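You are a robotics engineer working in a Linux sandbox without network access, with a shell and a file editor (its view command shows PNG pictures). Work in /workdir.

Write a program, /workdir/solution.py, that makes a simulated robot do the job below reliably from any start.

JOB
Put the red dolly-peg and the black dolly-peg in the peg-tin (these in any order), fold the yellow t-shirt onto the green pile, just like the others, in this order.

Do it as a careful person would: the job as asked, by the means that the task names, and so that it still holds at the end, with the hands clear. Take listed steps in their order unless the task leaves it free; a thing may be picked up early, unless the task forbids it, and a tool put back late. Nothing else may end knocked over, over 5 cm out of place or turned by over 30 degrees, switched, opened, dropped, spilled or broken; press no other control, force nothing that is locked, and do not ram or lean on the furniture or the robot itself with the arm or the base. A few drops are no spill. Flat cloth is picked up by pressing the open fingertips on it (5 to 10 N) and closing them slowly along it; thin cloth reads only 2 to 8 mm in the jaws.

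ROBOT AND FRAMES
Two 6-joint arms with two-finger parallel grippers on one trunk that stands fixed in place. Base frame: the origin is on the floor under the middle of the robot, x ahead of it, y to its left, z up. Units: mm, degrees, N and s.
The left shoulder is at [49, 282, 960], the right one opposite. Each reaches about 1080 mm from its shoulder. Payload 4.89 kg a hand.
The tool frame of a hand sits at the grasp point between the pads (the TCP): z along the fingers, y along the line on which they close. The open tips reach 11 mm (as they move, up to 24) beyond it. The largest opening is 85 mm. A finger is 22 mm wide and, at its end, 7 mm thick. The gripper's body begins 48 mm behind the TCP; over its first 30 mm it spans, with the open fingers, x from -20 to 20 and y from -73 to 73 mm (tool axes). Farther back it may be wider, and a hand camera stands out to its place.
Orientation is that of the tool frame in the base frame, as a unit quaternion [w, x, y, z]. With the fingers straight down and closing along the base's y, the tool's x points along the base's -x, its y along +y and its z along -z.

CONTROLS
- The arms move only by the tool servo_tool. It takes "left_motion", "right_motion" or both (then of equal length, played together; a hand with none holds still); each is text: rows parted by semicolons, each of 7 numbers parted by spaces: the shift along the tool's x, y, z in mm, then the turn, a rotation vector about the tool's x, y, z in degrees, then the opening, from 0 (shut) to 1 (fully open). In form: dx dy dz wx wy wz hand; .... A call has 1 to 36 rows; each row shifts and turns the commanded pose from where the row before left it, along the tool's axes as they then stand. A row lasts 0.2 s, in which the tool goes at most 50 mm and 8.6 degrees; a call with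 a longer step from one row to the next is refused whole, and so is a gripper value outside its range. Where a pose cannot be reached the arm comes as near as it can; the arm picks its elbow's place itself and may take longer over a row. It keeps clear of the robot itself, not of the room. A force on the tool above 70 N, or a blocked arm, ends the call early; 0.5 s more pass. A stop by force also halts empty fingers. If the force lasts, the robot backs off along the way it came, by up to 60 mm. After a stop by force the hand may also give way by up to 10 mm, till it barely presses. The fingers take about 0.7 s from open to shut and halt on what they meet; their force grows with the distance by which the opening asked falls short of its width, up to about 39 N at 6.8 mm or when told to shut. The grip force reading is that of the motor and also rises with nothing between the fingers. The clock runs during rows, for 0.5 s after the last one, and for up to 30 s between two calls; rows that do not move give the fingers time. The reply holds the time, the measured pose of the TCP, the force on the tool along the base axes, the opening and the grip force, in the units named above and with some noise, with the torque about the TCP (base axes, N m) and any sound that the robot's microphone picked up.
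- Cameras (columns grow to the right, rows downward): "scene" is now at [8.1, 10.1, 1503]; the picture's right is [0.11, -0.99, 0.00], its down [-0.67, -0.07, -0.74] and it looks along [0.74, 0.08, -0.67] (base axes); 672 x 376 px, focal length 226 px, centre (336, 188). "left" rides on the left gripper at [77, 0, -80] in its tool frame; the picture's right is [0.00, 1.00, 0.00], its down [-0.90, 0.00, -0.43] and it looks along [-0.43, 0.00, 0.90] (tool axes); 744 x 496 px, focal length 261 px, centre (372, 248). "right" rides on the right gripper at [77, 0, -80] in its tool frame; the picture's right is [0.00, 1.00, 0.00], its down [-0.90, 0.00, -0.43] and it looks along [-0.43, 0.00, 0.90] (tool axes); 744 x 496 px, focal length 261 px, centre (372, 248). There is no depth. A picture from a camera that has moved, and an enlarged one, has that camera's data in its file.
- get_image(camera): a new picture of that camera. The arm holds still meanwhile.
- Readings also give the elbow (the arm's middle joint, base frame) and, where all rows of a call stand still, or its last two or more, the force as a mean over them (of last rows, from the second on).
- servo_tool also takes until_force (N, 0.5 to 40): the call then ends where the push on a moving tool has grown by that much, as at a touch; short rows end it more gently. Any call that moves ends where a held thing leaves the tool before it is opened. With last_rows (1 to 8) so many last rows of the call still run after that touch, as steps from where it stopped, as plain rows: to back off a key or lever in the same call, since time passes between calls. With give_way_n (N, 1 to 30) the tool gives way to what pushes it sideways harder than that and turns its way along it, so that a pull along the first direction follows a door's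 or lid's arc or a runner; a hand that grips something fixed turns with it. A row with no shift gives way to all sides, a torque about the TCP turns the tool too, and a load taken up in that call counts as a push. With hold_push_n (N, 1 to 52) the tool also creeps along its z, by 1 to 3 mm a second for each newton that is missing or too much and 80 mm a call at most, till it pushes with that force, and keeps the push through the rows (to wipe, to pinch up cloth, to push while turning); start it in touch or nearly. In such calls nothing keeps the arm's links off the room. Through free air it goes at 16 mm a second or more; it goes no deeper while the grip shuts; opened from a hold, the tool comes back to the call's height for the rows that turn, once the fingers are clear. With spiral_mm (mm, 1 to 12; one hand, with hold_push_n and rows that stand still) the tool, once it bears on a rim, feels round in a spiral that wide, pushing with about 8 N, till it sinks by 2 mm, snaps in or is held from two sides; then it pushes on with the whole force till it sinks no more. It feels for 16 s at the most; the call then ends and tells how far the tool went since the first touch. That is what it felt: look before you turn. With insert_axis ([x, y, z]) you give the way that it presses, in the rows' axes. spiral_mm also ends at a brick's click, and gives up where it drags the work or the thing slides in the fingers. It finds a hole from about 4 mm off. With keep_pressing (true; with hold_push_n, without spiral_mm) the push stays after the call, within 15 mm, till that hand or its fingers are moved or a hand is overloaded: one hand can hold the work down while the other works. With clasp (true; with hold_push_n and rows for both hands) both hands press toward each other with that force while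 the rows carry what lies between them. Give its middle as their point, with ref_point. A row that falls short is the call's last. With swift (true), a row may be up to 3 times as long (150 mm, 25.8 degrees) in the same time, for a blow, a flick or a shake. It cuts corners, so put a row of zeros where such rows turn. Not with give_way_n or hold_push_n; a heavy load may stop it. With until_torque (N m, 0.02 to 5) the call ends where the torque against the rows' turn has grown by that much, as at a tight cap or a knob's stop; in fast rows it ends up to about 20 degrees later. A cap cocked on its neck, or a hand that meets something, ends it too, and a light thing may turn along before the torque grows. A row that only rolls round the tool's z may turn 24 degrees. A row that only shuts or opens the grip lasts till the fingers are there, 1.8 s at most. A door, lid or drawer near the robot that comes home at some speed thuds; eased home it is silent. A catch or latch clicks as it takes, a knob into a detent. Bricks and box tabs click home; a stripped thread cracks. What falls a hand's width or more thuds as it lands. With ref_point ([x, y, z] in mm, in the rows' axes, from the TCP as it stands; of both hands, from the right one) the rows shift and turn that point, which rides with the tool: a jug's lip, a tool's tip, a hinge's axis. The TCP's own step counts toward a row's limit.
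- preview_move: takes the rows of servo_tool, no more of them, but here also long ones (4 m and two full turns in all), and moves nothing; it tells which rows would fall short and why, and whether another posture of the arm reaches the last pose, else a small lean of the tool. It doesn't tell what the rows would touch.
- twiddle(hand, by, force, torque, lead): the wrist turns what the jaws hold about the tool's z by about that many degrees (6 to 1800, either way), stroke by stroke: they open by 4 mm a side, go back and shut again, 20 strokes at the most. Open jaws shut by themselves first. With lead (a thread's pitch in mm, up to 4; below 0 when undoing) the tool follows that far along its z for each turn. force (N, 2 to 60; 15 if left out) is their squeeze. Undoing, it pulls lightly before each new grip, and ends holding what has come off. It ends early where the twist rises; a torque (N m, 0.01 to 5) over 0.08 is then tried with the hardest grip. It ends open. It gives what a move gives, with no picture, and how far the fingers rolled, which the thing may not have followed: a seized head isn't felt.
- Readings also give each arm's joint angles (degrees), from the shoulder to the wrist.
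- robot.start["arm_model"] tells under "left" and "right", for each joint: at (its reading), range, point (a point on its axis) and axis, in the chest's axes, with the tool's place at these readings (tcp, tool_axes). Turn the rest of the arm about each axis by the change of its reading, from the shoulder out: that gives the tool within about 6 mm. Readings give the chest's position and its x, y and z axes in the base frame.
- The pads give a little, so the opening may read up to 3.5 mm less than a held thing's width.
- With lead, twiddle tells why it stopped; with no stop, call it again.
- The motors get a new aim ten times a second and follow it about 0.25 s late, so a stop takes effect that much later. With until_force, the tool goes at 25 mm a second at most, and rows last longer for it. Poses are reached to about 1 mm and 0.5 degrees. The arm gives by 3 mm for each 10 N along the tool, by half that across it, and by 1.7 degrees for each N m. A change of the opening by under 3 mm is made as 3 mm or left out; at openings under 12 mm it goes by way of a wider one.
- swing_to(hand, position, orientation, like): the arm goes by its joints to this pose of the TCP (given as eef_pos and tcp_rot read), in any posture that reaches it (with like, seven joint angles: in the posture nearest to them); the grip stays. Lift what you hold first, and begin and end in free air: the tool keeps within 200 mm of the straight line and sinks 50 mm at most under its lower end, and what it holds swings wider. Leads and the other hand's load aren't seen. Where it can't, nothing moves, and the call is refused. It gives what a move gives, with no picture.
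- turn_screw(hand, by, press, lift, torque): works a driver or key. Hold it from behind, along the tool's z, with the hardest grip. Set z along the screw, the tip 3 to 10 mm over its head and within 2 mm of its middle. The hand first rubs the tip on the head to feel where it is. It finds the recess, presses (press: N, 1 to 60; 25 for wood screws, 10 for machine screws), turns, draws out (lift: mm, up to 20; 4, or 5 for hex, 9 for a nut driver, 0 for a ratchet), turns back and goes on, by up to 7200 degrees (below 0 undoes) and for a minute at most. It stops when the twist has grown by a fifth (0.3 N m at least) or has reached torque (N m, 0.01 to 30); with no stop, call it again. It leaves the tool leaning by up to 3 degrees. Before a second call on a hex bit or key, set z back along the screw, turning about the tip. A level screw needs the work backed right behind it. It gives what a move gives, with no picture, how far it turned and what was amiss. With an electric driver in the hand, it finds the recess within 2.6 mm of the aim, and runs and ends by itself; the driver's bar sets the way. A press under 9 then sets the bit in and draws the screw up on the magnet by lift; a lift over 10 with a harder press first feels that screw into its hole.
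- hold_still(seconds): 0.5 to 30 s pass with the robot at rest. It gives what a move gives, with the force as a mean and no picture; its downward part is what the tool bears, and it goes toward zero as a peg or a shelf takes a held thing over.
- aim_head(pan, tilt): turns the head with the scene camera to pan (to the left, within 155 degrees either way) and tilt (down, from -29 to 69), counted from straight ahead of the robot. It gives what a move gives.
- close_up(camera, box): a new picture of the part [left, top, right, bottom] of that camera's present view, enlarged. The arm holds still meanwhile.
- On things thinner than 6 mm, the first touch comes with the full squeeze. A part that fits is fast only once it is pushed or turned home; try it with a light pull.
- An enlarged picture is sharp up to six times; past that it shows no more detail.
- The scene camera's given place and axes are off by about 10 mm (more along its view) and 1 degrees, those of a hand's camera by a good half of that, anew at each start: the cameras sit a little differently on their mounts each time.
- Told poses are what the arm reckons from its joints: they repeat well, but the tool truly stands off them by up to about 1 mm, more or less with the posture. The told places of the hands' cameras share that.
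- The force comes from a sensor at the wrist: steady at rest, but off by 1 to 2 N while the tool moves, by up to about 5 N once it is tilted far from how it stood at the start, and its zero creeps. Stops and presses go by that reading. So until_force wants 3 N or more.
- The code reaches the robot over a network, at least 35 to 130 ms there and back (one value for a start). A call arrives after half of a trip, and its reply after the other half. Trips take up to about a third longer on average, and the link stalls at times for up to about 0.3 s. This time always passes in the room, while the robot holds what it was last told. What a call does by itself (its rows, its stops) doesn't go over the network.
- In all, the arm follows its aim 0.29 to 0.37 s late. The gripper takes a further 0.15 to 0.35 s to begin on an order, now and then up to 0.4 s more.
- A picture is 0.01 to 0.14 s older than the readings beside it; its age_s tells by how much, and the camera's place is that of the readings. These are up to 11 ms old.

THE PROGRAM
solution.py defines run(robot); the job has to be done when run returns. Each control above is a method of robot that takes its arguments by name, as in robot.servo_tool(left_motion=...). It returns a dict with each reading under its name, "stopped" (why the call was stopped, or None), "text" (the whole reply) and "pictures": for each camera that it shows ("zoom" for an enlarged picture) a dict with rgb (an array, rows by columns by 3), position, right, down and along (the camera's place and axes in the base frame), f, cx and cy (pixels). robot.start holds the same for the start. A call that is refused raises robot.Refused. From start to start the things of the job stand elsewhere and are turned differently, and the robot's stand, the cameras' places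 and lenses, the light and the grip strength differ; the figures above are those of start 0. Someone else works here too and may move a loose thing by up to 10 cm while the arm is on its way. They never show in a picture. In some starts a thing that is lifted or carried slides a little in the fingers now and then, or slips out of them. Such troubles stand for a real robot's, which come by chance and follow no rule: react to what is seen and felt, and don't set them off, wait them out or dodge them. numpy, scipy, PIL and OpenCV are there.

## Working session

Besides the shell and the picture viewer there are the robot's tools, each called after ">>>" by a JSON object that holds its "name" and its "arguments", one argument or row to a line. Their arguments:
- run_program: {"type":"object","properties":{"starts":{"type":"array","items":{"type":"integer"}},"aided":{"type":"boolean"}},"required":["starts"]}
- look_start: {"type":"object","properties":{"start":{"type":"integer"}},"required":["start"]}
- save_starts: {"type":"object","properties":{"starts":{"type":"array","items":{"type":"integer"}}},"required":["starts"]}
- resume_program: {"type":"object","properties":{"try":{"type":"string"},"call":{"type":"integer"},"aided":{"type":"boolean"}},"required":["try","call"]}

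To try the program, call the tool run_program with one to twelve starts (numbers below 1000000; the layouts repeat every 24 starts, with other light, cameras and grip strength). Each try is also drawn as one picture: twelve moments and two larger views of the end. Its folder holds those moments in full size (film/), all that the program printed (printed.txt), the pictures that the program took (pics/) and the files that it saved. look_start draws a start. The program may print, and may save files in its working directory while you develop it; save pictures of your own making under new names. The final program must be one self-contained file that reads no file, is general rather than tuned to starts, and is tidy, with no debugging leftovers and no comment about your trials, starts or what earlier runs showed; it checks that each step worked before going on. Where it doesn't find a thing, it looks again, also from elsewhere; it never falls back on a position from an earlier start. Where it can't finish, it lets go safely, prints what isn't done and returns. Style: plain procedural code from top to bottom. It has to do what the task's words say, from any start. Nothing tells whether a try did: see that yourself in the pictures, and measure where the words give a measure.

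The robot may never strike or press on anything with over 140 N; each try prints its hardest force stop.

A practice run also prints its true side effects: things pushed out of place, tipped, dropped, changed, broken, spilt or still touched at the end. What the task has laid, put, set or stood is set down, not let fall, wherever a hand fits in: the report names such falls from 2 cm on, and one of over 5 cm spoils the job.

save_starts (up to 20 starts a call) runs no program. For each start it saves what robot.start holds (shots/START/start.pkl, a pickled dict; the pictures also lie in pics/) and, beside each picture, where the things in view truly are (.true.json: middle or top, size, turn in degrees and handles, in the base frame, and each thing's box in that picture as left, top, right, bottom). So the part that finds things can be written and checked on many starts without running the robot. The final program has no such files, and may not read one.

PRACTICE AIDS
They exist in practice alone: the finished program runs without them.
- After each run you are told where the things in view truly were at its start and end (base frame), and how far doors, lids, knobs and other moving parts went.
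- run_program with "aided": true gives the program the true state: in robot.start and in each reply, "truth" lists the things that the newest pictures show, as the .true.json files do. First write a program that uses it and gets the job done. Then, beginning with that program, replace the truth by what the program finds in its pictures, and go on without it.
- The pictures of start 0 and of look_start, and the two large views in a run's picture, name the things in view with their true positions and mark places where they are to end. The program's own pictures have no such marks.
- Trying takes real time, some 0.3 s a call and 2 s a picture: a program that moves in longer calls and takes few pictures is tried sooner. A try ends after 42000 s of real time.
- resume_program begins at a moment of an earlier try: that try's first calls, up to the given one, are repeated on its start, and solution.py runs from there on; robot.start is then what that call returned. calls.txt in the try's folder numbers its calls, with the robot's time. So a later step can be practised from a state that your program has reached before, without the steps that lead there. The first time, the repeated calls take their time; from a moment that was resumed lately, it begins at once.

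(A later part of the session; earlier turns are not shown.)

```bash
cd /workdir && cat src/e_cloth.py
```

```text
# ---------------------------------------------------------------- handling cloth

def tips_at(spot, height, rotation, opening):
    """The tool pose whose lowest point stands at a height, with the fingertips over a spot."""
    position = above(spot, 0.0) - tip_reach(opening) * rotation[..., 2]
    position[..., 2] = S["table"] + height - (rotation[..., 2, :] @ hand_shape(opening).T).min(-1)
    return position, rotation, opening


def carried(hand, spot, height, rotation, room=26.0):
    """A waypoint with the shut fingertips over a spot and room to open them, leant outward as far as the arm's reach asks."""
    leant = spin([*leftward(direction(outward(hand, spot))), 0], -np.arange(0.0, 84.0, 2.0)) @ rotation
    position = tips_at(spot, height, leant, room)[0]
    k = np.argmax(np.minimum(reach_left(hand, position, leant), 14.0))
    return position[k], leant[k], 0.0


def possible(hand, pose, boxes=("pile", "tin")):
    """Whether the arm reaches a pose, with its gripper clear of the pile and the tin."""
    points = pose[0] + hand_shape(max(pose[2], 26.0)) @ pose[1].T
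    return reach_left(hand, *pose[:2]) > 5 and not any(
        ((box_distance(S[box], points) < 10) & (points[:, 2] < S["table"] + S[box][5] + 1.5)).any() for box in boxes)


def ground(spot):
    """The height over the table of what lies under the cloth at a spot."""
    return S["pile"][5] + 2.0 if box_distance(S["pile"], spot) < 0 else 0.0


def stop(spot, height, turn=0.0, tilt=(0.0, 0.0)):
    """A stop on a hand's way: it has turned by some degrees there, and its fingers point aside by a vector of degrees."""
    return spot, height, turn, np.asarray(tilt)


def job(spot, closing, stops, weight=0.3, upright=False):
    """A pinch at a spot, best closing along a heading, and the stops through which it is carried."""
    return dict(spot=spot, closing=closing, stops=stops, weight=weight, upright=upright)


def stances(hand, task):
    """The ways (cost, yaw, pitch, share of the tilts) in which a hand reaches a job's spot with both fingertips level."""
    offset, pitch = grid((-180, -35), (180, 36), 5.0).reshape(-1, 2).T
    yaw = wrap(offset + task["closing"])
    rotation = tool(yaw, pitch)
    low, high = (tips_at(task["spot"], ground(task["spot"]) + height, rotation, 30.0)[0] for height in (0.0, 70.0))
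    fits = np.minimum(reach_left(hand, low, rotation), reach_left(hand, high, rotation)) > 8
    cost = (np.abs(pitch) + task["weight"] * np.abs(wrap(offset + 90, 180))
            + 0.3 * np.maximum(np.abs(posture(hand, low, rotation)[1]) - 100, 0))
    best = {}
    for k in np.argsort(cost):
        if fits[k]:
            best.setdefault((round(offset[k] / 22.5), round(pitch[k] / 15)), (cost[k], yaw[k], pitch[k]))
    shares = (1.0, 0.6, 0.2) if task["stops"][-1][3].any() else (1.0,)
    return [(way[0] + 25.0 * (1 - share), *way[1:], share) for way in best.values() for share in shares]


def route(hand, task, yaw, pitch, share):
    """A hand's way of doing a job, or None if the arm cannot go it."""
    rotation, stops = tool(yaw, pitch), task["stops"]
    pitches = np.linspace(pitch, 0.0 if task["upright"] else pitch, len(stops))
    wanted = [tool(yaw + turn, kept, share * np.linalg.norm(tilt), heading(tilt)) for (_, _, turn, tilt), kept in zip(stops, pitches)]
    way = [carried(hand, spot, height, best) for (spot, height, _, _), best in zip(stops, wanted)]
    poses = [tips_at(task["spot"], ground(task["spot"]), rotation, 30.0)] + way
    if not all(possible(hand, pose) for pose in poses) or np.abs(np.diff([posture(hand, *pose[:2])[1] for pose in poses])).max() > 150:
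        return None
    poses.append(drawn_back(hand, way[-1], 90.0, 0.0))
    return dict(spot=task["spot"], yaw=yaw, rotation=rotation, way=way, balls=[arm_balls(hand, *pose[:2]) for pose in poses],
                lean=max(np.degrees(Rotation.from_matrix(pose[1] @ best.T).magnitude()) for pose, best in zip(way, wanted)))


def plan_hands(tasks):
    """The cost and the routes of the best way in which hands do their jobs together, or (inf, None)."""
    routes = {}
    options = [[(hand, way) for way in stances(hand, task)] for hand, task in tasks.items()]
    for choice in sorted(itertools.product(*options), key=lambda choice: sum(way[0] for _, way in choice))[:4000]:
        for hand, way in choice:
            if (hand, way) not in routes:
                routes[hand, way] = route(hand, tasks[hand], *way[1:])
        plan = {option[0]: routes[option] for option in choice}
        if all(plan.values()) and (len(plan) == 1 or arms_gap(*(plan[hand]["balls"] for hand in HANDS)) > 18):
            return sum(way[0] + 0.3 * plan[hand]["lean"] + 0.1 * np.linalg.norm(plan[hand]["spot"] - arm_base(hand)[:2])
                       for hand, way in choice), plan
    return np.inf, None


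def cheapest(plans):
    return min(plans, key=lambda pair: pair[0], default=(np.inf, None))


def plan_jobs(*jobs):
    """Share one or two jobs between the hands in the best way."""
    return cheapest(plan_hands(dict(zip(hands, jobs))) for hands in (HANDS, HANDS[::-1]))


def holds_cloth(hand):
    return S["aim"][hand][2] < 1 and grip_width(hand) > 0.9


def held_spot(hand):
    position, rotation = S["aim"][hand][:2]
    return position + 22.0 * rotation[:, 2]


def through(*steps):
    return {hand: [step[hand] for step in steps] for hand in steps[0]}


def pinch(plan, opening, thickness=0.0, least=2.4):
    """Press the open fingertips on the cloth and close them along it, anew and wider where a hand gets too little."""
    def poses(height, width):
        return {hand: tips_at(plan[hand]["spot"], ground(plan[hand]["spot"]) + thickness + height, plan[hand]["rotation"], width)
                for hand in hands}

    hands = list(plan)
    travel({**{hand: parked(hand) for hand in HANDS}, **poses(70.0, opening)})
    for wide in (opening, opening + 10.0):
        rows = path(poses(9.0, wide), 130.0)
        steps = [poses(height, wide) for height in (4.0, 1.0, -0.5)]
        steps += [poses(0.2 if k % 2 == 0 else -0.5, width) for k, width in enumerate((0.8 * wide, 0.6 * wide, 13.0, 0, 0, 0, 0))]
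        play({hand: rows[hand] + [step[hand] for step in steps] for hand in hands})
        weak = [hand for hand in hands if holds_cloth(hand) and grip_width(hand) >= least and S["reply"][hand + "_finger_force"] < 15]
        if weak:
            play({hand: [(*S["aim"][hand][:2], width) for width in (max(grip_width(hand), 3.5) + 2.0, 0.0)] for hand in weak})
        hands = [hand for hand in hands if not holds_cloth(hand) or grip_width(hand) < least]
        if not hands or wide > opening:
            break
        play(through(poses(3.0, wide), poses(9.0, wide + 10.0), poses(9.0, wide + 10.0)))
        least = 0.0
    return all(holds_cloth(hand) for hand in plan)


def drawn_back(hand, pose, distance, opening):
    """A pose with the fingers open and drawn back out of the cloth, within the arm's reach."""
    position = pose[0] - distance * unit(pose[1][:, 2] - 0.3 * UP)
    position[:2] -= np.clip(6.0 - posture(hand, position, pose[1])[0], 0, 40) * direction(outward(hand, position))
    return position, pose[1], opening


def let_go(rows, opening=28.0):
    """Play rows for the hands, then open the fingers and draw them back; tell whether that went as meant."""
    stopped = play({hand: rows[hand] + [drawn_back(hand, rows[hand][-1], distance, opening) for distance in (0.0, 12.0, 40.0, 70.0)]
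                    for hand in rows})
    if stopped:
        set_down()
    return not stopped


def set_down():
    """Lay down whatever cloth the hands still hold: in place if it is low, else drawn out over the free table by one hand."""
    holding = [hand for hand in HANDS if holds_cloth(hand)]
    if holding and held_spot(holding[0])[2] > S["table"] + 140:
        hand, other = holding[0], OTHER[holding[0]]
        set_opening({other: 40.0})
        move({other: [(place(other) + [*-60 * direction(outward(other, place(other))), 40], None, None), parked(other)]}, 400.0)
        upright = tool(outward(hand, place(hand)))
        middle, way = np.array([S["edges"][0] + 170, work_middle() + 50]), np.array([0.0, SIDE[hand]])
        move({hand: [carried(hand, middle + along * way, height, upright)
                     for along, height in ((-120, 480.0), (-120, 400.0), (60, 170.0), (240, 20.0))]})
    elif holding:
        move({hand: carried(hand, held_spot(hand)[:2], ground(held_spot(hand)) + 15.0, S["aim"][hand][1]) for hand in holding})
    set_opening({hand: max(S["aim"][hand][2], 34.0) for hand in HANDS})


def carry(plan, opening, thickness=0.0, least=0.0, speed=170.0):
    """Pinch, go the planned routes and let go; tell whether that went as planned."""
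    if not (plan and pinch(plan, opening, thickness, least)):
        set_down()
        return False
    return let_go(path({hand: plan[hand]["way"] for hand in plan}, speed))


# ---------------------------------------------------------------- spreading the shirt

def work_middle():
    """The y at which the shirt is spread and folded."""
    return float(np.clip(max(S["pile"][1] + 410.0, S["tin"][1] + 235.0), 0.0, 150.0))


def firm_spots(seen, depth):
    """The spots well inside the shirt's outline that have level ground under them."""
    spots = seen["spots"]
    inside = value_at(seen["inside"], spots) * ((np.abs(box_distance(S["pile"], spots)) > 20) & (spots[:, 0] > S["edges"][0] + 22))
    return spots[inside >= min(depth, inside.max())]


def drag_near(seen):
    """Draw the whole shirt over the table to where both hands reach it."""
    shift = np.array([S["edges"][0] + 170, work_middle()]) - seen["middle"]
    spots, closing = firm_spots(seen, 18.0), heading(far_tips(seen, 0.0)[0][1]) + 90
    for lead in (0.0, 0.25, 0.5, 1.0) if len(seen["spots"]) * CELL ** 2 < 50000 else (1.0, 0.5, 0.0):
        spot = spots[np.linalg.norm(spots - seen["middle"] - lead * shift, axis=1).argmin()]
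        height = 14.0 + (S["pile"][5] + 20) * (box_distance(S["pile"], np.linspace(spot, spot + shift, 12)).min() < 50)
        plan = plan_jobs(job(spot, closing, [stop(spot, height), stop(spot + 0.9 * shift, height), stop(spot + shift, 14.0)]))[1]
        if plan:
            return carry(plan, 45.0, 3.0)
    raise GiveUp("the shirt lies out of reach")


def shake_out():
    """Undo the shirt's folds: lift it with one hand and draw it out over the table, then again by the end that hung lowest."""
    way = direction(180.0)
    for _ in range(2):
        seen = look_at_shirt(None, 8.0)
        spots = firm_spots(seen, 16.0)
        spot = spots[np.argmax(spots @ way - 0.3 * np.abs((spots - seen["middle"]) @ leftward(way)))]
        near = np.array([S["edges"][0] + 170, spot[1]])
        plan = plan_jobs(job(spot, heading(way) + 90, [stop(spot, ground(spot) + 60), stop(near, 470.0)], 0.1, True))[1]
        say('shake', spot, plan and {h: (round(r['yaw']), round(r['lean'])) for h, r in plan.items()})
        if plan is None:
            drag_near(seen)
        elif pinch(plan, 28.0, 2.0, 0.0):
            move({hand: plan[hand]["way"] for hand in plan}, speed=260.0)
            way = np.array([0.0, -SIDE[next(iter(plan))]])
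        set_down()


def plan_hold(tips, inset, by_hem, swapped=False):
    """Plan to pinch two tips of the shirt and to lift it up between the hands, which face the robot side by side."""
    plans = []
    for left, right in (tips, tips[::-1]):
        spots = dict(left=left[0] - inset * left[1], right=right[0] - inset * right[1])
        start, span = (spots["left"] + spots["right"]) / 2, spots["left"] - spots["right"]
        turn, apart = wrap(90 - heading(span)), np.linalg.norm(span) - 4
        if abs(turn) > 115 or (swapped and turn > -45):
            continue
        shift = np.array([S["edges"][0] + 130, work_middle()]) - start
        tasks = {}
        for hand, tip in zip(HANDS, (left, right)):
            stops = [stop(start + share * shift + SIDE[hand] * apart / 2 * direction(heading(span) + share * turn),
                          55 + 415 * share, share * turn) for share in (0.0, 0.25, 0.5, 0.75, 1.0)]
            tasks[hand] = job(spots[hand], heading(tip[1]) if by_hem else heading(span) + 90, stops, upright=True)
        plans.append(plan_hands(tasks))
    return cheapest(plans)


def both(middle, height, apart, line):
    """Waypoints that hold the shirt out along a heading (from the right hand to the left), each hand turned with it."""
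    ways = {}
    for hand in HANDS:
        spot = middle + SIDE[hand] * apart / 2 * direction(line)
        ways[hand] = carried(hand, spot, height, tool(np.clip(line + S["twist"][hand], *outward(hand, spot) + np.array([-145, 145]))))
    return ways


def hold_up(plan):
    """Lift the pinched shirt between the hands and pull it taut; return how far apart they are, or None if it slips."""
    if move({hand: plan[hand]["way"] for hand in HANDS}, speed=300.0) or not all(map(holds_cloth, HANDS)):
        return None
    S["twist"] = {hand: heading(-S["aim"][hand][1][:, 0]) - 90 for hand in HANDS}
    middle = (held_spot("left") + held_spot("right"))[:2] / 2
    apart = np.linalg.norm(held_spot("left") - held_spot("right"))
    play(through(*[both(middle, 470.0, wide, 90.0) for wide in np.arange(apart + 10, max(apart + 20, 540.0), 10.0)]), until_force=3.2)
    return np.linalg.norm(held_spot("left") - held_spot("right")) - 8.0 if all(map(holds_cloth, HANDS)) else None


def laying_way(end, way, apart, length):
    """Waypoints that lower the held shirt till it touches and draw it out along a heading, to end at a spot."""
    ahead, line = direction(way), wrap(way, 180) + 90
    stops = [(length + 25, length + 25), (length - 5, length - 10)]
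    stops += [(share * length, 6 + share * (length - 16)) for share in (0.75, 0.5, 0.25, 0.1, 0.0)]
    middle = (held_spot("left") + held_spot("right"))[:2] / 2
    turning = [both(middle + share * (end - stops[0][0] * ahead - middle), 470.0, apart, 90 + share * (line - 90))
               for share in ((0.33, 0.67) if abs(line - 90) > 35 else ())]
    return through(*turning, *[both(end - behind * ahead, height, apart, line) for behind, height in stops])


def plan_laying(apart, length, ways, outline, margin, square):
    """Where the hands end and their heading on the way there, so that an outline (behind, aside) lies free and in reach."""
    near, _, left = S["edges"]
    ends = grid((near + 10, max(S["pile"][1] + 140, -200)), (1100.0, left - 100), 10.0).reshape(-1, 1, 2)
    choices = []
    for way in ways:
        ahead, across = direction(way), direction(wrap(way, 180) + 90)
        points = ends - outline[:, :1] * ahead + outline[:, 1:] * across
        room = np.min([box_distance(S["pile"], points) - 15, box_distance(S["tin"], points) - 15,
                       points[..., 0] - near - margin, left - 10 - points[..., 1]], 0).min(1)
        far = np.max([np.linalg.norm(ends[:, 0] - back * ahead + SIDE[hand] * apart / 2 * across - arm_base(hand)[:2], axis=1)
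                      for hand in HANDS for back in (0.0, length + 25)], 0)
        if square:
            cost = far + 6.0 * abs(wrap(way, 180)) - 8 * np.minimum(room, 0) + np.abs(ends[:, 0, 1] - work_middle())
        else:
            cost = far + 0.5 * abs(wrap(way, 180)) - 3 * np.minimum(room, 0) + 20 * np.maximum(far - 1058, 0)
        choices += [(cost[k], ends[k, 0], way) for k in np.argsort(cost)[:40]]
    for _, end, way in sorted(choices, key=lambda choice: choice[0]):
        poses = laying_way(end, way, apart, length)
        if (all(possible(hand, pose) for hand in HANDS for pose in poses[hand])
                and arms_gap(*([arm_balls(hand, *pose[:2]) for pose in poses[hand]] for hand in HANDS)) > 18):
            return end, way
    return None


def lay_out(apart, by_hem):
    """Lay the held shirt out; return where the hands ended and their heading, or None.

    Hanging by its hem with its front to the robot, it is laid face down. With its back to the robot it is laid sideways,
    so that the hands can change corners."""
    length, print_shows = hanging_shirt()
    ways, margin = np.arange(-30.0, 31.0, 7.5), np.clip(415.0 - length, 10.0, 30.0)
    half = [(behind, max(apart / 2 + 25, 200) if behind < 100 else 200) for behind in np.linspace(-15, length, 7)]
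    if by_hem and print_shows:
        ways, margin = ways + 180, 14.0
        half = [(-15, 160), (100, 160), (210, 185), (255, 215), (295, 225), (320, 205), (345, 175), (370, 140), (388, 95), (405, 52)]
    elif by_hem:
        ways, margin, half = [-89.0], 25.0, [(behind, 160) for behind in (-12, 200, length)]
    outline = np.array([(behind, aside * k) for behind, aside in half for k in (-1, 0, 1)])
    plan = plan_laying(apart, length, ways, outline, margin, by_hem and print_shows)
    say('lay', plan, apart, length, print_shows)
    if plan is None:
        set_down()
        return None
    rows = path(laying_way(*plan, apart, length), 230.0)
    for hand in HANDS if by_hem else ():
        position, rotation, _ = rows[hand][-1]
        rows[hand] += [(position - drop * UP, rotation, width) for drop, width in ((4, 0), (6, 0), (6.7, 16), (6, 28), (6.7, 34))]
    return plan if let_go(rows, 34.0 if by_hem else 28.0) else None


def next_hold(seen, held, laid, rounds):
    """The name of the next hold and the two tips that it takes, after a hold that was laid out or after none."""
    flaw, *hem = find_hem(seen)
    say('flaw', flaw)
    if flaw < 5.0 and (held == "sleeves" or (held == "hem" and abs(laid[1]) < 120)):
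        return "hem", hem
    if flaw < 8.5:
        return "sleeves", sleeve_ends(seen, hem[0][0], hem[1][0])
    if held == "hem":
        return "sleeves", sleeve_ends(seen, laid[0], laid[0] + leftward(direction(laid[1])))
    if held and rounds % 4 != 3:
        return "sleeves", trailing_tips(seen, direction(laid[1]))
    return "tips", far_tips(seen, 70.0 * bool(held))


def spread_shirt():
    """Lift the shirt by two tips, by its sleeves and by its hem in turn, till it lies flat; return what is seen and its lie."""
    held, laid, tries = None, None, 0
    for rounds in range(20):
        seen = look_at_shirt(laid and laid[0][1] - 200 * direction(laid[1])[1])
        lie, misfit = fit_shirt(seen)
        say('fit', lie, misfit, unevenness(seen, lie), len(seen["print"]))
        if (misfit < min(2.2 + 0.5 * tries, 3.5) and unevenness(seen, lie) < min(11 + 2 * tries, 16)
                and len(seen["print"]) < 60 and abs(wrap(lie[2])) < 45 and lie[5] < min(26 + 6 * tries, 45)):
            return seen, lie
        step, tips = next_hold(seen, held, laid, rounds)
        by_hem = step == "hem"
        cost, plan = plan_hold(tips, 26.0 if by_hem else 20.0, by_hem, by_hem and held == "hem")
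        for inset in () if by_hem or not held else (40.0, 65.0):
            plan = plan or plan_hold(tips, inset, False)[1]
        tag(step); say('cost', cost, np.array([tip[0] for tip in tips]), plan and {h: (r['spot'].round().tolist(), round(r['yaw']), round(r['lean'])) for h, r in plan.items()})
        astray = np.linalg.norm(seen["middle"] - (S["edges"][0] + 170, work_middle()))
        if (plan is None and astray > 70) or (not held and cost > 215 and astray > 150):
            drag_near(seen)
            held = laid = None
            continue
        for turn in (30.0, -30.0, 60.0, -60.0, 90.0):
            if plan is None:
                step, by_hem, plan = "tips", False, plan_hold(far_tips(seen, turn), 20.0, False)[1]
        apart = hold_up(plan) if plan and pinch(plan, 33.0 if by_hem else 32.0) else None
        if apart is None:
            set_down()
        laid = apart and lay_out(apart, by_hem)
        held = laid and step
        tries += by_hem
    raise GiveUp("the shirt could not be spread out")
```

```bash
cd /workdir && cat src/c_pegs.py
```

```text
# ---------------------------------------------------------------- the room

PEG_COLOURS = ("red", "black")
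PEG_LENGTH, PEG_WIDTH = 100.0, 16.0
BOX_SIZES = {"blue": (165.0, 96.0, 40.0), "green": (202.0, 170.0, 40.0)}
SHADED_FOOT = {"blue": 5.5, "green": 0.0}


def table_view():
    """An enlarged scene picture of the table."""
    near, right, left = S.get("edges", (560.0, -800.0, 800.0))
    return take("scene", [above((x, y), 0.0) for x in (near - 20, 1250.0) for y in (right + 100, left)])


def table_ends(picture):
    """The table's right and left ends."""
    cells = grid((640, -1300), (1150, 1300), 5.0)
    top = np.any([colours(picture)[colour] for colour in ("bare", "green", "yellow")], 0)
    ys = cells[0, :, 1][blobs(from_above(picture, top, cells, S["table"]).mean(0) > 0.3)[0]]
    return ys[0], ys[-1]


def table_front(pictures, middle):
    """The table's near edge, where pictures from above turn from floor to table."""
    cells = grid((450, middle - 300), (720, middle + 300), 2.0)
    light = np.median(np.hstack([from_above(p, colours(p)["light"], cells, S["table"]) for p in pictures]), axis=1)
    return cells[np.argmax(light[4:] - light[:-4]) + 2, 0, 0]


def on_table(picture):
    """The pixels that show the table or what stands on it."""
    near, right, left = S["edges"]
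    pixels = np.stack(np.meshgrid(*map(np.arange, picture["rgb"].shape[1::-1])), -1)
    spots = on_level(picture, pixels, S["table"])
    return ((spots > (near - 5, right)) & (spots < (1350.0, left))).all(-1) & (rays(picture, pixels)[1][..., 2] < -0.2)


def box_outline(box, level):
    """Points round a box (x, y, heading, length, width, height) with rounded corners, at a height over the table."""
    ahead = direction(box[2])
    arc = np.stack([direction(a) for a in np.arange(7.5, 360, 15)])
    local = np.sign(arc) * (np.array(box[3:5]) / 2 - 12.0) + 12.0 * arc
    return np.c_[box[:2] + local @ np.stack([ahead, leftward(ahead)]), np.full(len(arc), S["table"] + level)]


def find_box(picture, colour):
    """The tin (blue) or the pile (green) as (x, y, heading, length, width, height), or None."""
    masks = colours(picture)
    parts = blobs(morph(masks[colour] & on_table(picture), cv2.MORPH_CLOSE, 2), 60)
    if not parts:
        return None
    pixels = np.argwhere(parts[0])[:, ::-1]
    sizes = np.array(BOX_SIZES[colour])
    middle, _, _, angle = rectangle(on_level(picture, pixels, S["table"] + sizes[2] / 2))
    probes = np.stack([direction(a) for a in np.arange(0, 360, 7.5)], 1)
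    extent = (pixels @ probes).max(0) + 0.5
    pixel_size = np.linalg.norm(above(middle, 0.0) - picture["position"]) / picture["f"]

    def misfit(box):
        outline = project(picture, np.concatenate([box_outline(box, SHADED_FOOT[colour]), box_outline(box, box[5])]))
        return np.concatenate([((outline @ probes).max(0) - extent) * pixel_size, (box[3:] - sizes) * (3, 3, 5)])

    fits = [least_squares(misfit, [*middle, angle + turn, *sizes], loss="soft_l1", f_scale=2.0) for turn in (0, 45, 90)]
    best = min(fits, key=lambda fit: fit.cost)
    return best.x if np.abs(best.fun).mean() < 4.0 else None


def find_pile(picture):
    """The pile as a box whose heading points to the collars."""
    box = find_box(picture, "green")
    if box is None:
        return None
    cells = grid(box[:2] - 110, box[:2] + 110, 2.0)
    printed = from_above(picture, colours(picture)["purple"], cells, S["table"] + box[5]) > 0.5
    to_collar = box[:2] - cells[printed].mean(0) if printed.sum() > 30 else np.array([1.0, 0.0])
    box[2] = wrap(box[2] + (0 if direction(box[2]) @ to_collar > 0 else 180))
    return box


def in_box(box, points, margin=0.0):
    ahead = direction(box[2])
    local = (np.asarray(points)[..., :2] - box[:2]) @ np.stack([ahead, leftward(ahead)], 1)
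    return (np.abs(local) < box[3:5] / 2 + margin).all(-1)


def bar_scores(image, step, angle):
    """How much more of an image's value lies on a peg-sized bar than round it, for every place of the bar."""
    offsets = grid((-66, -66), (66 + step, 66 + step), step)
    along, across = np.abs(offsets @ direction(angle)), np.abs(offsets @ leftward(direction(angle)))
    bar = np.clip(PEG_LENGTH / 2 + 1 - along, 0, 2) * np.clip(PEG_WIDTH / 2 + 1 - across, 0, 2)
    border = ((along < 45) & (across > 13) & (across < 20)) | ((along > 55) & (along < 63) & (across < 8))
    return cv2.filter2D(image, -1, (bar / bar.sum() - border / border.sum()).astype(np.float32))


def best_bar(picture, image, low, high, z, allowed):
    """The score, the middle and the heading of the likeliest peg at a level, among the allowed places."""
    angles = np.arange(0.0, 180.0, 7.5)
    for step in (2.0, 1.0):
        cells = grid(low, high, step)
        seen = from_above(picture, image, cells, z)
        scores = np.stack([bar_scores(seen, step, angle) for angle in angles]) * allowed(cells)
        k, i, j = np.unravel_index(scores.argmax(), scores.shape)
        low, high, angle = cells[i, j] - 75, cells[i, j] + 75, angles[k]
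        angles = angle + np.arange(-6.0, 6.1, 1.5)
    return scores[k, i, j], np.array([*cells[i, j], z]), angle


def peg_likeness(picture, colour):
    masks = colours(picture)
    if colour == "red":
        return masks["red"].astype(np.float32)
    return np.clip((0.55 - masks["light"]) / 0.25, 0, 1) * masks["black"]


def find_peg(picture, colour, near=None):
    """A peg on the table or on the pile as (middle, heading), or None."""
    front, right, left = S["edges"]
    pile, z = S["pile"], S["table"] + PEG_WIDTH / 2
    low, high = np.array([front - 60, right]), np.array([1300.0, left])
    if near is not None:
        low, high = np.maximum(low, near[:2] - 190), np.minimum(high, near[:2] + 190)
    likeness = peg_likeness(picture, colour)

    def free(cells):
        return ((cells[..., 0] > front + 8) & (cells[..., 1] > right + 20) & (cells[..., 1] < left - 20)
                & ~in_box(S["tin"], cells, 15.0) & ~in_box(pile, cells, 8.0))

    score, middle, angle = max(
        best_bar(picture, likeness, low, high, z, free),
        best_bar(picture, likeness, pile[:2] - 190, pile[:2] + 190, z + pile[5], lambda cells: in_box(pile, cells, -5.0)),
        key=lambda bar: bar[0])
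    return (middle, angle) if score > 0.38 else None


def survey():
    """Calibrate the cameras, and find the table, the pile and the tin; tell that they were found."""
    robot = S["robot"]
    note(robot.aim_head(pan=4.0, tilt=37.0))
    move({hand: parked(hand) for hand in HANDS}, speed=450.0)
    whole = take("scene")
    pictures = [table_view()]
    S["white"]["scene"] = table_colour(pictures[0])
    middle = 0.5 * np.mean(table_ends(whole))
    for x, apart, height, yaw, pitch in ((680, 220, 340, 0, -8), (660, 200, 260, 45, 0), (720, 200, 260, -45, -5),
                                         (660, 170, 170, 0, 10)):
        move({hand: (above((x, middle + apart * SIDE[hand]), height), tool(-SIDE[hand] * yaw, pitch), FULL_OPENING)
              for hand in HANDS}, speed=400.0)
        note(robot.hold_still(seconds=0.5))
        pictures += [take(hand) for hand in HANDS]
    if calibrate(pictures) < 0.5:
        print("The cameras' calibration is poor.")
    S["edges"] = (table_front(pictures[1:3], middle), *table_ends(whole))
    withdraw(HANDS)
    for attempt in range(3):
        picture = table_view() if attempt == 0 else hand_view("right", (700.0 + 120 * attempt, S["edges"][1] + 330), 380.0)
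        for name, box in (("pile", find_pile(picture)), ("tin", find_box(picture, "blue"))):
            if box is not None and name not in S:
                S[name] = box
        if "pile" in S and "tin" in S:
            return True
    raise GiveUp("the pile or the tin was not found")


def hand_view(hand, spot, height, yaw=0.0):
    """A hand camera's picture of a spot on the table, from about that height."""
    position = above(spot, height)
    for _ in range(40):
        rotation = leant_tool(hand, position, yaw)
        if np.degrees(np.arccos(-rotation[2, 2])) < 16 and reach_left(hand, position, rotation) > 0:
            break
        position[:2] -= 15.0 * direction(outward(hand, position))
    move({hand: (position, rotation, FULL_OPENING)}, speed=400.0)
    return take(hand)


# ---------------------------------------------------------------- pegs

def hand_shape(opening):
    """Points on the outside of a gripper, in its tool frame."""
    half = opening / 2
    sections = np.array([(tip_reach(opening), 11, half + 7), (-12, 11, half + 14), (-27, 14, half + 32), (-48, 20, 58),
                         (-66, 20, 69), (-90, 38, 69)])
    levels = np.arange(sections[0, 0], -91, -9.0)
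    thick, wide = (np.interp(-levels, -sections[:, 0], sections[:, k]) for k in (1, 2))
    points = [(a * min(t, 20 if abs(b) == 1 else 40), b * w, z) for z, t, w in zip(levels, thick, wide)
              for a in (-1, 1) for b in (-1, -0.5, 0.5, 1)]
    points += [(x, y, z) for x in (62, 95) for y in (-16, 16) for z in (-68, -110)]
    points += [(-68, y, z) for y in (-22, 22) for z in (-92, -135)]
    return np.array(points, float)


def box_distance(box, points):
    """How far points lie outside a box's outline; below zero inside it."""
    ahead = direction(box[2])
    local = np.abs((points[..., :2] - box[:2]) @ np.stack([ahead, leftward(ahead)], 1)) - (box[3:5] / 2 - 12.0)
    return np.linalg.norm(np.maximum(local, 0), axis=-1) + np.minimum(local.max(-1), 0) - 12.0


def tin_clearance(points):
    """The least gap that each set of points keeps to the tin's floor and wall and to the pile."""
    tin, pile = S["tin"], S["pile"]
    height, inside = points[..., 2] - S["table"], -box_distance(tin, points) - 3.0
    wall = np.where(inside > 0, np.hypot(inside, np.maximum(height - tin[5], 0)), np.maximum(height - tin[5], inside))
    shirts = np.hypot(np.maximum(box_distance(pile, points), 0), np.maximum(height - pile[5], 0))
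    return np.minimum(np.minimum(wall, shirts), 3 * (height - 4.0)).min(-1)


def peg_grip(middle, yaw, pitch, offset):
    """The tool pose that holds a lying peg at an offset along it, with the tips just clear of what it lies on."""
    rotation = spin(UP, yaw) @ spin([0, 1, 0], -pitch) @ tool(0.0)
    angle = np.radians(np.abs(pitch))
    depth = tip_reach(PEG_WIDTH) - (6.5 - 11.0 * np.sin(angle)) / np.cos(angle)
    along = spin(UP, yaw)[..., 0] * np.asarray(offset)[..., None]
    return middle + along - rotation[..., 2] * np.asarray(depth)[..., None], rotation


def plan_placing(lying, peg=None, grip=None):
    """The grip (pitch, offset) and the tool pose that lay a peg low and clear in the tin, beside one lying there."""
    tin = S["tin"]
    random = np.random.default_rng(0)
    across = leftward(direction(tin[2]))
    across *= np.sign(across @ direction(outward("right", tin)))
    low = np.array([-25.0, -25.0, -35.0, -50.0, 1.0, -25.0, -22.0])
    high = np.array([25.0, 25.0, 35.0, 50.0, 32.0, 25.0, 22.0])
    if grip is not None:
        low[5:] = high[5:] = grip
    shape = hand_shape(PEG_WIDTH + 12)
    best = None
    for flip in (0.0, 180.0):
        samples = random.uniform(low, high, (2500, 7))
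        for spread in (0.12, 0.06, 0.03, 0.0):
            lengthwise, sideways, turn, roll, gap, pitch, offset = samples.T
            yaw = tin[2] + flip + turn
            axis = spin(UP, yaw)[..., 0]
            middle = np.c_[tin[:2] + np.outer(lengthwise, direction(tin[2])) + np.outer(sideways, across),
                           S["table"] + 4.0 + PEG_WIDTH / 2 + gap]
            position, rotation = peg_grip(middle, yaw, pitch, offset)
            rolled = Rotation.from_rotvec(axis * roll[:, None], degrees=True).as_matrix()
            position, rotation = middle + (rolled @ (position - middle)[..., None])[..., 0], rolled @ rotation
            stretch = np.minimum(reach_left("right", position, rotation), reach_left("right", position + 45 * UP, rotation))
            if peg is not None:
                picks = [reach_left("right", *peg_grip(peg[0], peg[1] + turned + 0 * yaw, pitch, offset)) for turned in (0, 180)]
                stretch = np.minimum(stretch, np.maximum(*picks) - 12.0)
            ends = middle[:, None] + axis[:, None] * np.array([-1.0, 1.0])[:, None] * (PEG_LENGTH / 2 - 4)
            room = np.minimum(-box_distance(tin, ends).max(-1) - 13.0,
                              tin_clearance(position[:, None] + shape @ rotation.transpose(0, 2, 1)))
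            if lying is None:
                crowding = 0.1 * np.abs(sideways - 20.0)
            else:
                off_line = (ends[..., :2] - lying[0][:2]) @ leftward(direction(lying[1]))
                crowding = 0.2 * np.clip(22.0 - (off_line * np.sign(off_line.sum(-1))[:, None]).min(-1), 0, 25)
            merit = (np.minimum(room, 7.0) + 3.0 * np.minimum(room - 3.5, 0) + 2.0 * np.minimum(stretch - 5.0, 0) - crowding
                     - 0.25 * gap - 0.6 * np.maximum(gap - 15.0, 0) - 0.05 * (np.abs(pitch) + np.abs(offset)) - 0.03 * np.abs(roll))
            order = np.argsort(-merit)[:25]
            k = order[0]
            if stretch[k] > 2 and room[k] > 2 and (best is None or merit[k] > best[0]):
                best = merit[k], (pitch[k], offset[k]), position[k], rotation[k]
            samples = np.clip(np.repeat(samples[order], 40, 0) + random.normal(size=(1000, 7)) * spread * (high - low), low, high)
    return best and best[1:]


def look_for_peg(colour):
    """Find a peg with the scene camera, else with the hands' cameras."""
    peg = find_peg(table_view(), colour)
    for hand in HANDS:
        if peg is None:
            peg = find_peg(hand_view(hand, (760.0, np.mean(S["edges"][1:]) + 220 * SIDE[hand]), 330.0), colour)
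            withdraw([hand])
    return peg


def pick_peg(hand, colour, peg, grip):
    """Take a peg up from where a close look shows it; tell whether it is held."""
    for looks in range(4):
        poses = [peg_grip(peg[0], peg[1] + turned, *grip) for turned in (0.0, 180.0)]
        position, rotation = max(poses, key=lambda pose: min(reach_left(hand, *pose), 15) - 0.01 * abs(posture(hand, *pose)[1])
                                 - 5 * looks * np.abs(pose[1] - S["aim"][hand][1]).sum())
        if reach_left(hand, position, rotation) < 3:
            return False
        hover = position + 75.0 * UP
        if looks and np.linalg.norm(hover - place(hand)) < 14.0:
            break
        move({hand: [(hover + 50 * UP * (place(hand)[2] > hover[2] + 60), rotation, 60.0), (hover, None, None)]}, speed=350.0)
        peg = find_peg(take(hand), colour, peg[0])
        if peg is None:
            return False
    else:
        return False
    move({hand: [(position + 45 * UP, rotation, 31.0), (position + 14 * UP, None, None)]}, speed=100.0)
    move({hand: (position, None, None)}, speed=25.0, until_force=6.0)
    set_opening({hand: 0.0})
    move({hand: (above(position, 95.0 + position[2] - S["table"] - 26), None, None)}, speed=120.0)
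    return holds_peg(hand)


def holds_peg(hand):
    return 8.0 < grip_width(hand) < 22.0


def relay_peg(hand, colour, peg):
    """Bring a peg to where the right hand can take it in any grip."""
    other = find_peg(table_view(), "black" if colour == "red" else "red")
    spots = [np.array([x, S["pile"][1] + y]) for y in (270.0, 340.0) for x in (720.0, 790.0, 670.0)]
    spots = [spot for spot in spots if other is None or np.linalg.norm(spot - other[0][:2]) > 110] or spots
    spot = min(spots, key=lambda spot: abs(spot[1]))
    spot = above((spot[0], max(spot[1], -120.0) if hand == "left" else spot[1]), PEG_WIDTH / 2)
    for pitch in (0.0, 15.0, 30.0):
        if max(reach_left(hand, *peg_grip(peg[0], peg[1] + turned, pitch, 0.0)) for turned in (0, 180)) > 15:
            break
    if pick_peg(hand, colour, peg, (pitch, 0.0)):
        position, rotation = peg_grip(spot, outward(hand, spot) / 2, pitch, 0.0)
        move({hand: [(position + 85 * UP, rotation, None), (position + 12 * UP, None, None)]}, speed=160.0)
        move({hand: (position, None, None)}, speed=25.0, until_force=4.0)
    set_opening({hand: 34.0})
    withdraw([hand])


def lay_peg_in_tin(lying, grip):
    """Carry the held peg to the tin, as it now stands, and let go of it on the tin's floor; tell whether that was done."""
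    for attempt in range(3):
        plan = plan_placing(lying, grip=grip)
        if plan is None:
            raise GiveUp("the tin is out of reach")
        position, rotation = plan[1:]
        back = np.array([*direction(outward("right", position)), 0.0])
        if attempt == 0:
            move({"right": (np.array([*(position - 230 * back)[:2], S["table"] + 130]), rotation, None)}, speed=200.0)
        if not holds_peg("right"):
            return False
        seen = find_box(take("right"), "blue")
        if seen is None or np.linalg.norm(seen[:2] - S["tin"][:2]) < 12:
            break
        S["tin"] = seen
    move({"right": [(position + 80 * UP - 25 * back, rotation, None), (position + 45 * UP, None, None)]}, speed=160.0)
    if not holds_peg("right"):
        return False
    move({"right": (position, None, None)}, speed=25.0, until_force=4.0)
    set_opening({"right": PEG_WIDTH + 12})
    move({"right": [(place("right") + 45 * UP, None, None), (position + 110 * UP - 60 * back, None, None)]}, speed=100.0)
    return True


def peg_in_tin(colour):
    """Look into the tin from close by; return the peg as (middle, heading) if it lies there."""
    tin = S["tin"]
    spot = above(tin[:2] - 150 * direction(outward("right", tin)), 230.0)
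    move({"right": (spot, leant_tool("right", spot, outward("right", spot)), FULL_OPENING)}, speed=350.0)
    picture = take("right", np.concatenate([box_outline(tin, -20.0), box_outline(tin, 70.0)]))
    likeness = colours(picture)["red" if colour == "red" else "soot"]
    score, middle, angle = best_bar(picture, likeness, tin[:2] - 150, tin[:2] + 150, S["table"] + 14.0,
                                    lambda cells: in_box(tin, cells))
    return (middle, angle) if score > 0.5 else None


def put_pegs_in_tin(done):
    """Put both pegs in the tin, and list the colours of those that are there."""
    waiting, lying = list(PEG_COLOURS), None
    for _ in range(10):
        if not waiting:
            break
        colour = waiting[0]
        seen = find_box(table_view(), "blue")
        S["tin"] = S["tin"] if seen is None else seen
        peg = look_for_peg(colour)
        released = False
        if peg is not None:
            plan = plan_placing(lying, peg=peg)
            if plan is None:
                relay_peg("left" if peg[0][1] > 0 else "right", colour, peg)
                continue
            released = pick_peg("right", colour, peg, plan[0]) and lay_peg_in_tin(lying, plan[0])
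        seen = peg_in_tin(colour) if released or peg is None else None
        withdraw(["right"])
        if seen is not None or (released and find_peg(table_view(), colour) is None):
            done.append(waiting.pop(0))
            lying = seen
        else:
            waiting.reverse()
```

```bash
cd /workdir && grep -E "^   (pull|top|packet|side|edge|lay|fit|==|neat|face)" runs/017_start22/log.txt | head -70; echo; for r in 016 015 014; do for s in 22 14; do [ -f runs/${r}_start$s/log.txt ] && (echo == $r $s; grep -E "^   (pull|top|packet|neat)" runs/${r}_start$s/log.txt); done; done
```

```text
   edges [638.0, -660.0, 750.0] tin [1073.1, -193.4, 87.1, 164.1, 95.5, 39.6] pile [851.8, -238.7, -8.1, 198.7, 170.5, 39.6] done ['black', 'red']
   == room
   == heap
   fit [813.1, 727.8, 277.6, 0.0, 18.5, 228.2] 38.9 62.0 0
   == tips
   fit [656.7, 272.8, 304.0, 0.1, 145.5, 176.2] 38.4 52.6 0
   == tips
   lay (array([1048.,  100.]), np.float64(0.0)) 283.4 377.7 False
   fit [1122.8, 118.5, 180.5, -0.0, 303.1, 55.5] 8.2 24.0 0
   == sleeves
   fit [604.1, -15.1, 16.0, 0.1, 268.2, 46.1] 5.1 26.0 0
   == sleeves
   lay (array([968.,   0.]), np.float64(0.0)) 459.4 296.7 False
   fit [609.3, 24.9, 356.9, 0.0, 315.0, 67.7] 3.1 30.0 0
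   == hem
   lay (array([668.,  50.]), np.float64(180.0)) 274.9 364.1 True
   fit [619.3, 50.5, -0.0, -0.0, 318.1, 16.4] 1.3 5.9 0
   == side1
   side 1 305.0 {'right': ([150.0, 39.0], 0, 0), 'left': ([168.0, 309.0], 0, 20)}
   edge [86.5, 87.5, 89.2, 88.6, 89.6, 89.4, 89.2, 89.7, 91.6]
   == side-1
   side -1 305.0 {'left': ([-140.0, 33.0], 0, 0), 'right': ([-204.0, 309.0], 0, 24)}
   edge [92.5, 92.4, 90.7, 90.5, 90.4, 92.1, 90.4, 92.3, 92.0]
   == pull
   pull [630.0, 45.1, 0.5, 0.0, 424.0, 176.0] [620.5, 45.5, 0.7, 0.0, 422.6, 177.7] [-20.0, -18.0]
   == top
   top [620.5, 45.5, 0.7, 0.0, 422.6, 177.7] [625.0, 45.5] {'right': ([1012.0, -22.0], 54, 35, 0), 'left': ([1012.0, 128.0], -52, 25, 0)}
   face 550 [-5.9, 63.0] [26.0, 30.0]
   packet [779.4, 37.6, 177.3, 0.0, 180.2, 188.4] [164.0, 14.0, 30.0, 53.0, 73.0]
   == shake
   == room
   == heap
   fit [808.1, 413.1, 262.6, 0.5, 70.9, 247.6] 23.5 35.5 0
   == tips
   lay (array([838.,   0.]), np.float64(0.0)) 460.8 170.1 False
   fit [728.9, 241.4, 282.9, -0.8, 181.5, 102.1] 18.9 24.0 0
   == sleeves
   lay (array([918.,   0.]), np.float64(0.0)) 331.2 250.9 False
   fit [830.3, -212.4, 91.6, 0.4, 201.0, 111.8] 10.4 31.6 0
   == sleeves
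   lay (array([928.,   0.]), np.float64(0.0)) 489.4 258.2 False
   fit [754.5, 235.7, 292.4, -0.1, 282.5, 81.3] 16.5 20.0 0
   == tips
   lay (array([958.,   0.]), np.float64(0.0)) 398.5 289.5 False
   fit [805.5, 214.8, 280.2, -0.0, 301.3, 118.8] 7.7 15.1 0
   == sleeves
   lay (array([968.,   0.]), np.float64(0.0)) 414.7 295.0 False
   fit [833.5, 215.5, 275.0, 0.1, 309.2, 110.7] 7.2 16.4 0
   == hem
   lay (array([828., -30.]), -89.0) 268.3 367.5 False
   fit [837.4, -105.3, 95.8, 0.1, 307.5, 59.0] 3.0 12.0 0
   == hem
   lay (array([668.,  50.]), np.float64(180.0)) 272.3 389.4 True
   fit [604.7, 40.6, 0.5, 0.0, 292.7, 46.3] 3.8 14.0 0
   == sleeves
   lay (array([998.,  60.]), np.float64(0.0)) 379.8 330.6 False
   fit [605.2, 21.3, 5.7, 0.1, 311.3, 76.6] 5.7 16.0 0
   == hem
   lay (array([668.,  50.]), np.float64(180.0)) 273.2 381.2 True
   fit [626.3, 50.4, 2.0, 0.0, 318.6, 14.5] 1.9 6.0 0
   == side1
   side 1 305.0 {'right': ([148.0, 34.0], 2, 0), 'left': ([195.0, 302.0], 2, 22)}
   edge [97.9, 97.9, 97.1, 97.0, 96.0, 94.6, 93.5, 92.0, 91.3]
   == side-1
   side -1 305.0 {'left': ([-138.0, 37.0], 2, 0), 'right': ([-169.0, 308.0], 2, 18)}

== 016 22
   pull [624.8, 1.1, 2.0, 0.0, 416.0, 175.3] [590.0, 10.8] 153.5 {'right': ([626.0, -66.0], 92, 0), 'left': ([626.0, 66.0], -88, 0)}
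   top [621.7, 6.7, 2.6, 0.0, 380.8, 174.7] [625.0, 6.8] 249.7 {'right': ([982.0, -42.0], 61, 25, 0), 'left': ([978.0, 90.0], -60, 20, 0)}
   packet True [760.4, 21.8, 186.4, 0.0, 163.0, 178.2] 0
== 016 14
   pull [638.0, -3.1, 2.6, 0.0, 427.0, 168.1] [630.0, 9.6] 156.8 {'right': ([646.0, -69.0], 93, 0), 'left': ([642.0, 59.0], -87, 0)}
   top [620.2, 7.4, 0.7, 0.0, 422.7, 168.6] [625.0, 7.4] 281.5 {'right': ([1016.0, -55.0], 59, 35, 0), 'left': ([1018.0, 79.0], -52, 30, 0)}
   packet False [801.9, 9.2, 180.7, 0.0, 190.8, 181.9] 624
== 015 22
== 014 22
   packet True [694.4, 57.6, 0.5, 0.0, 234.6, 186.3]
```

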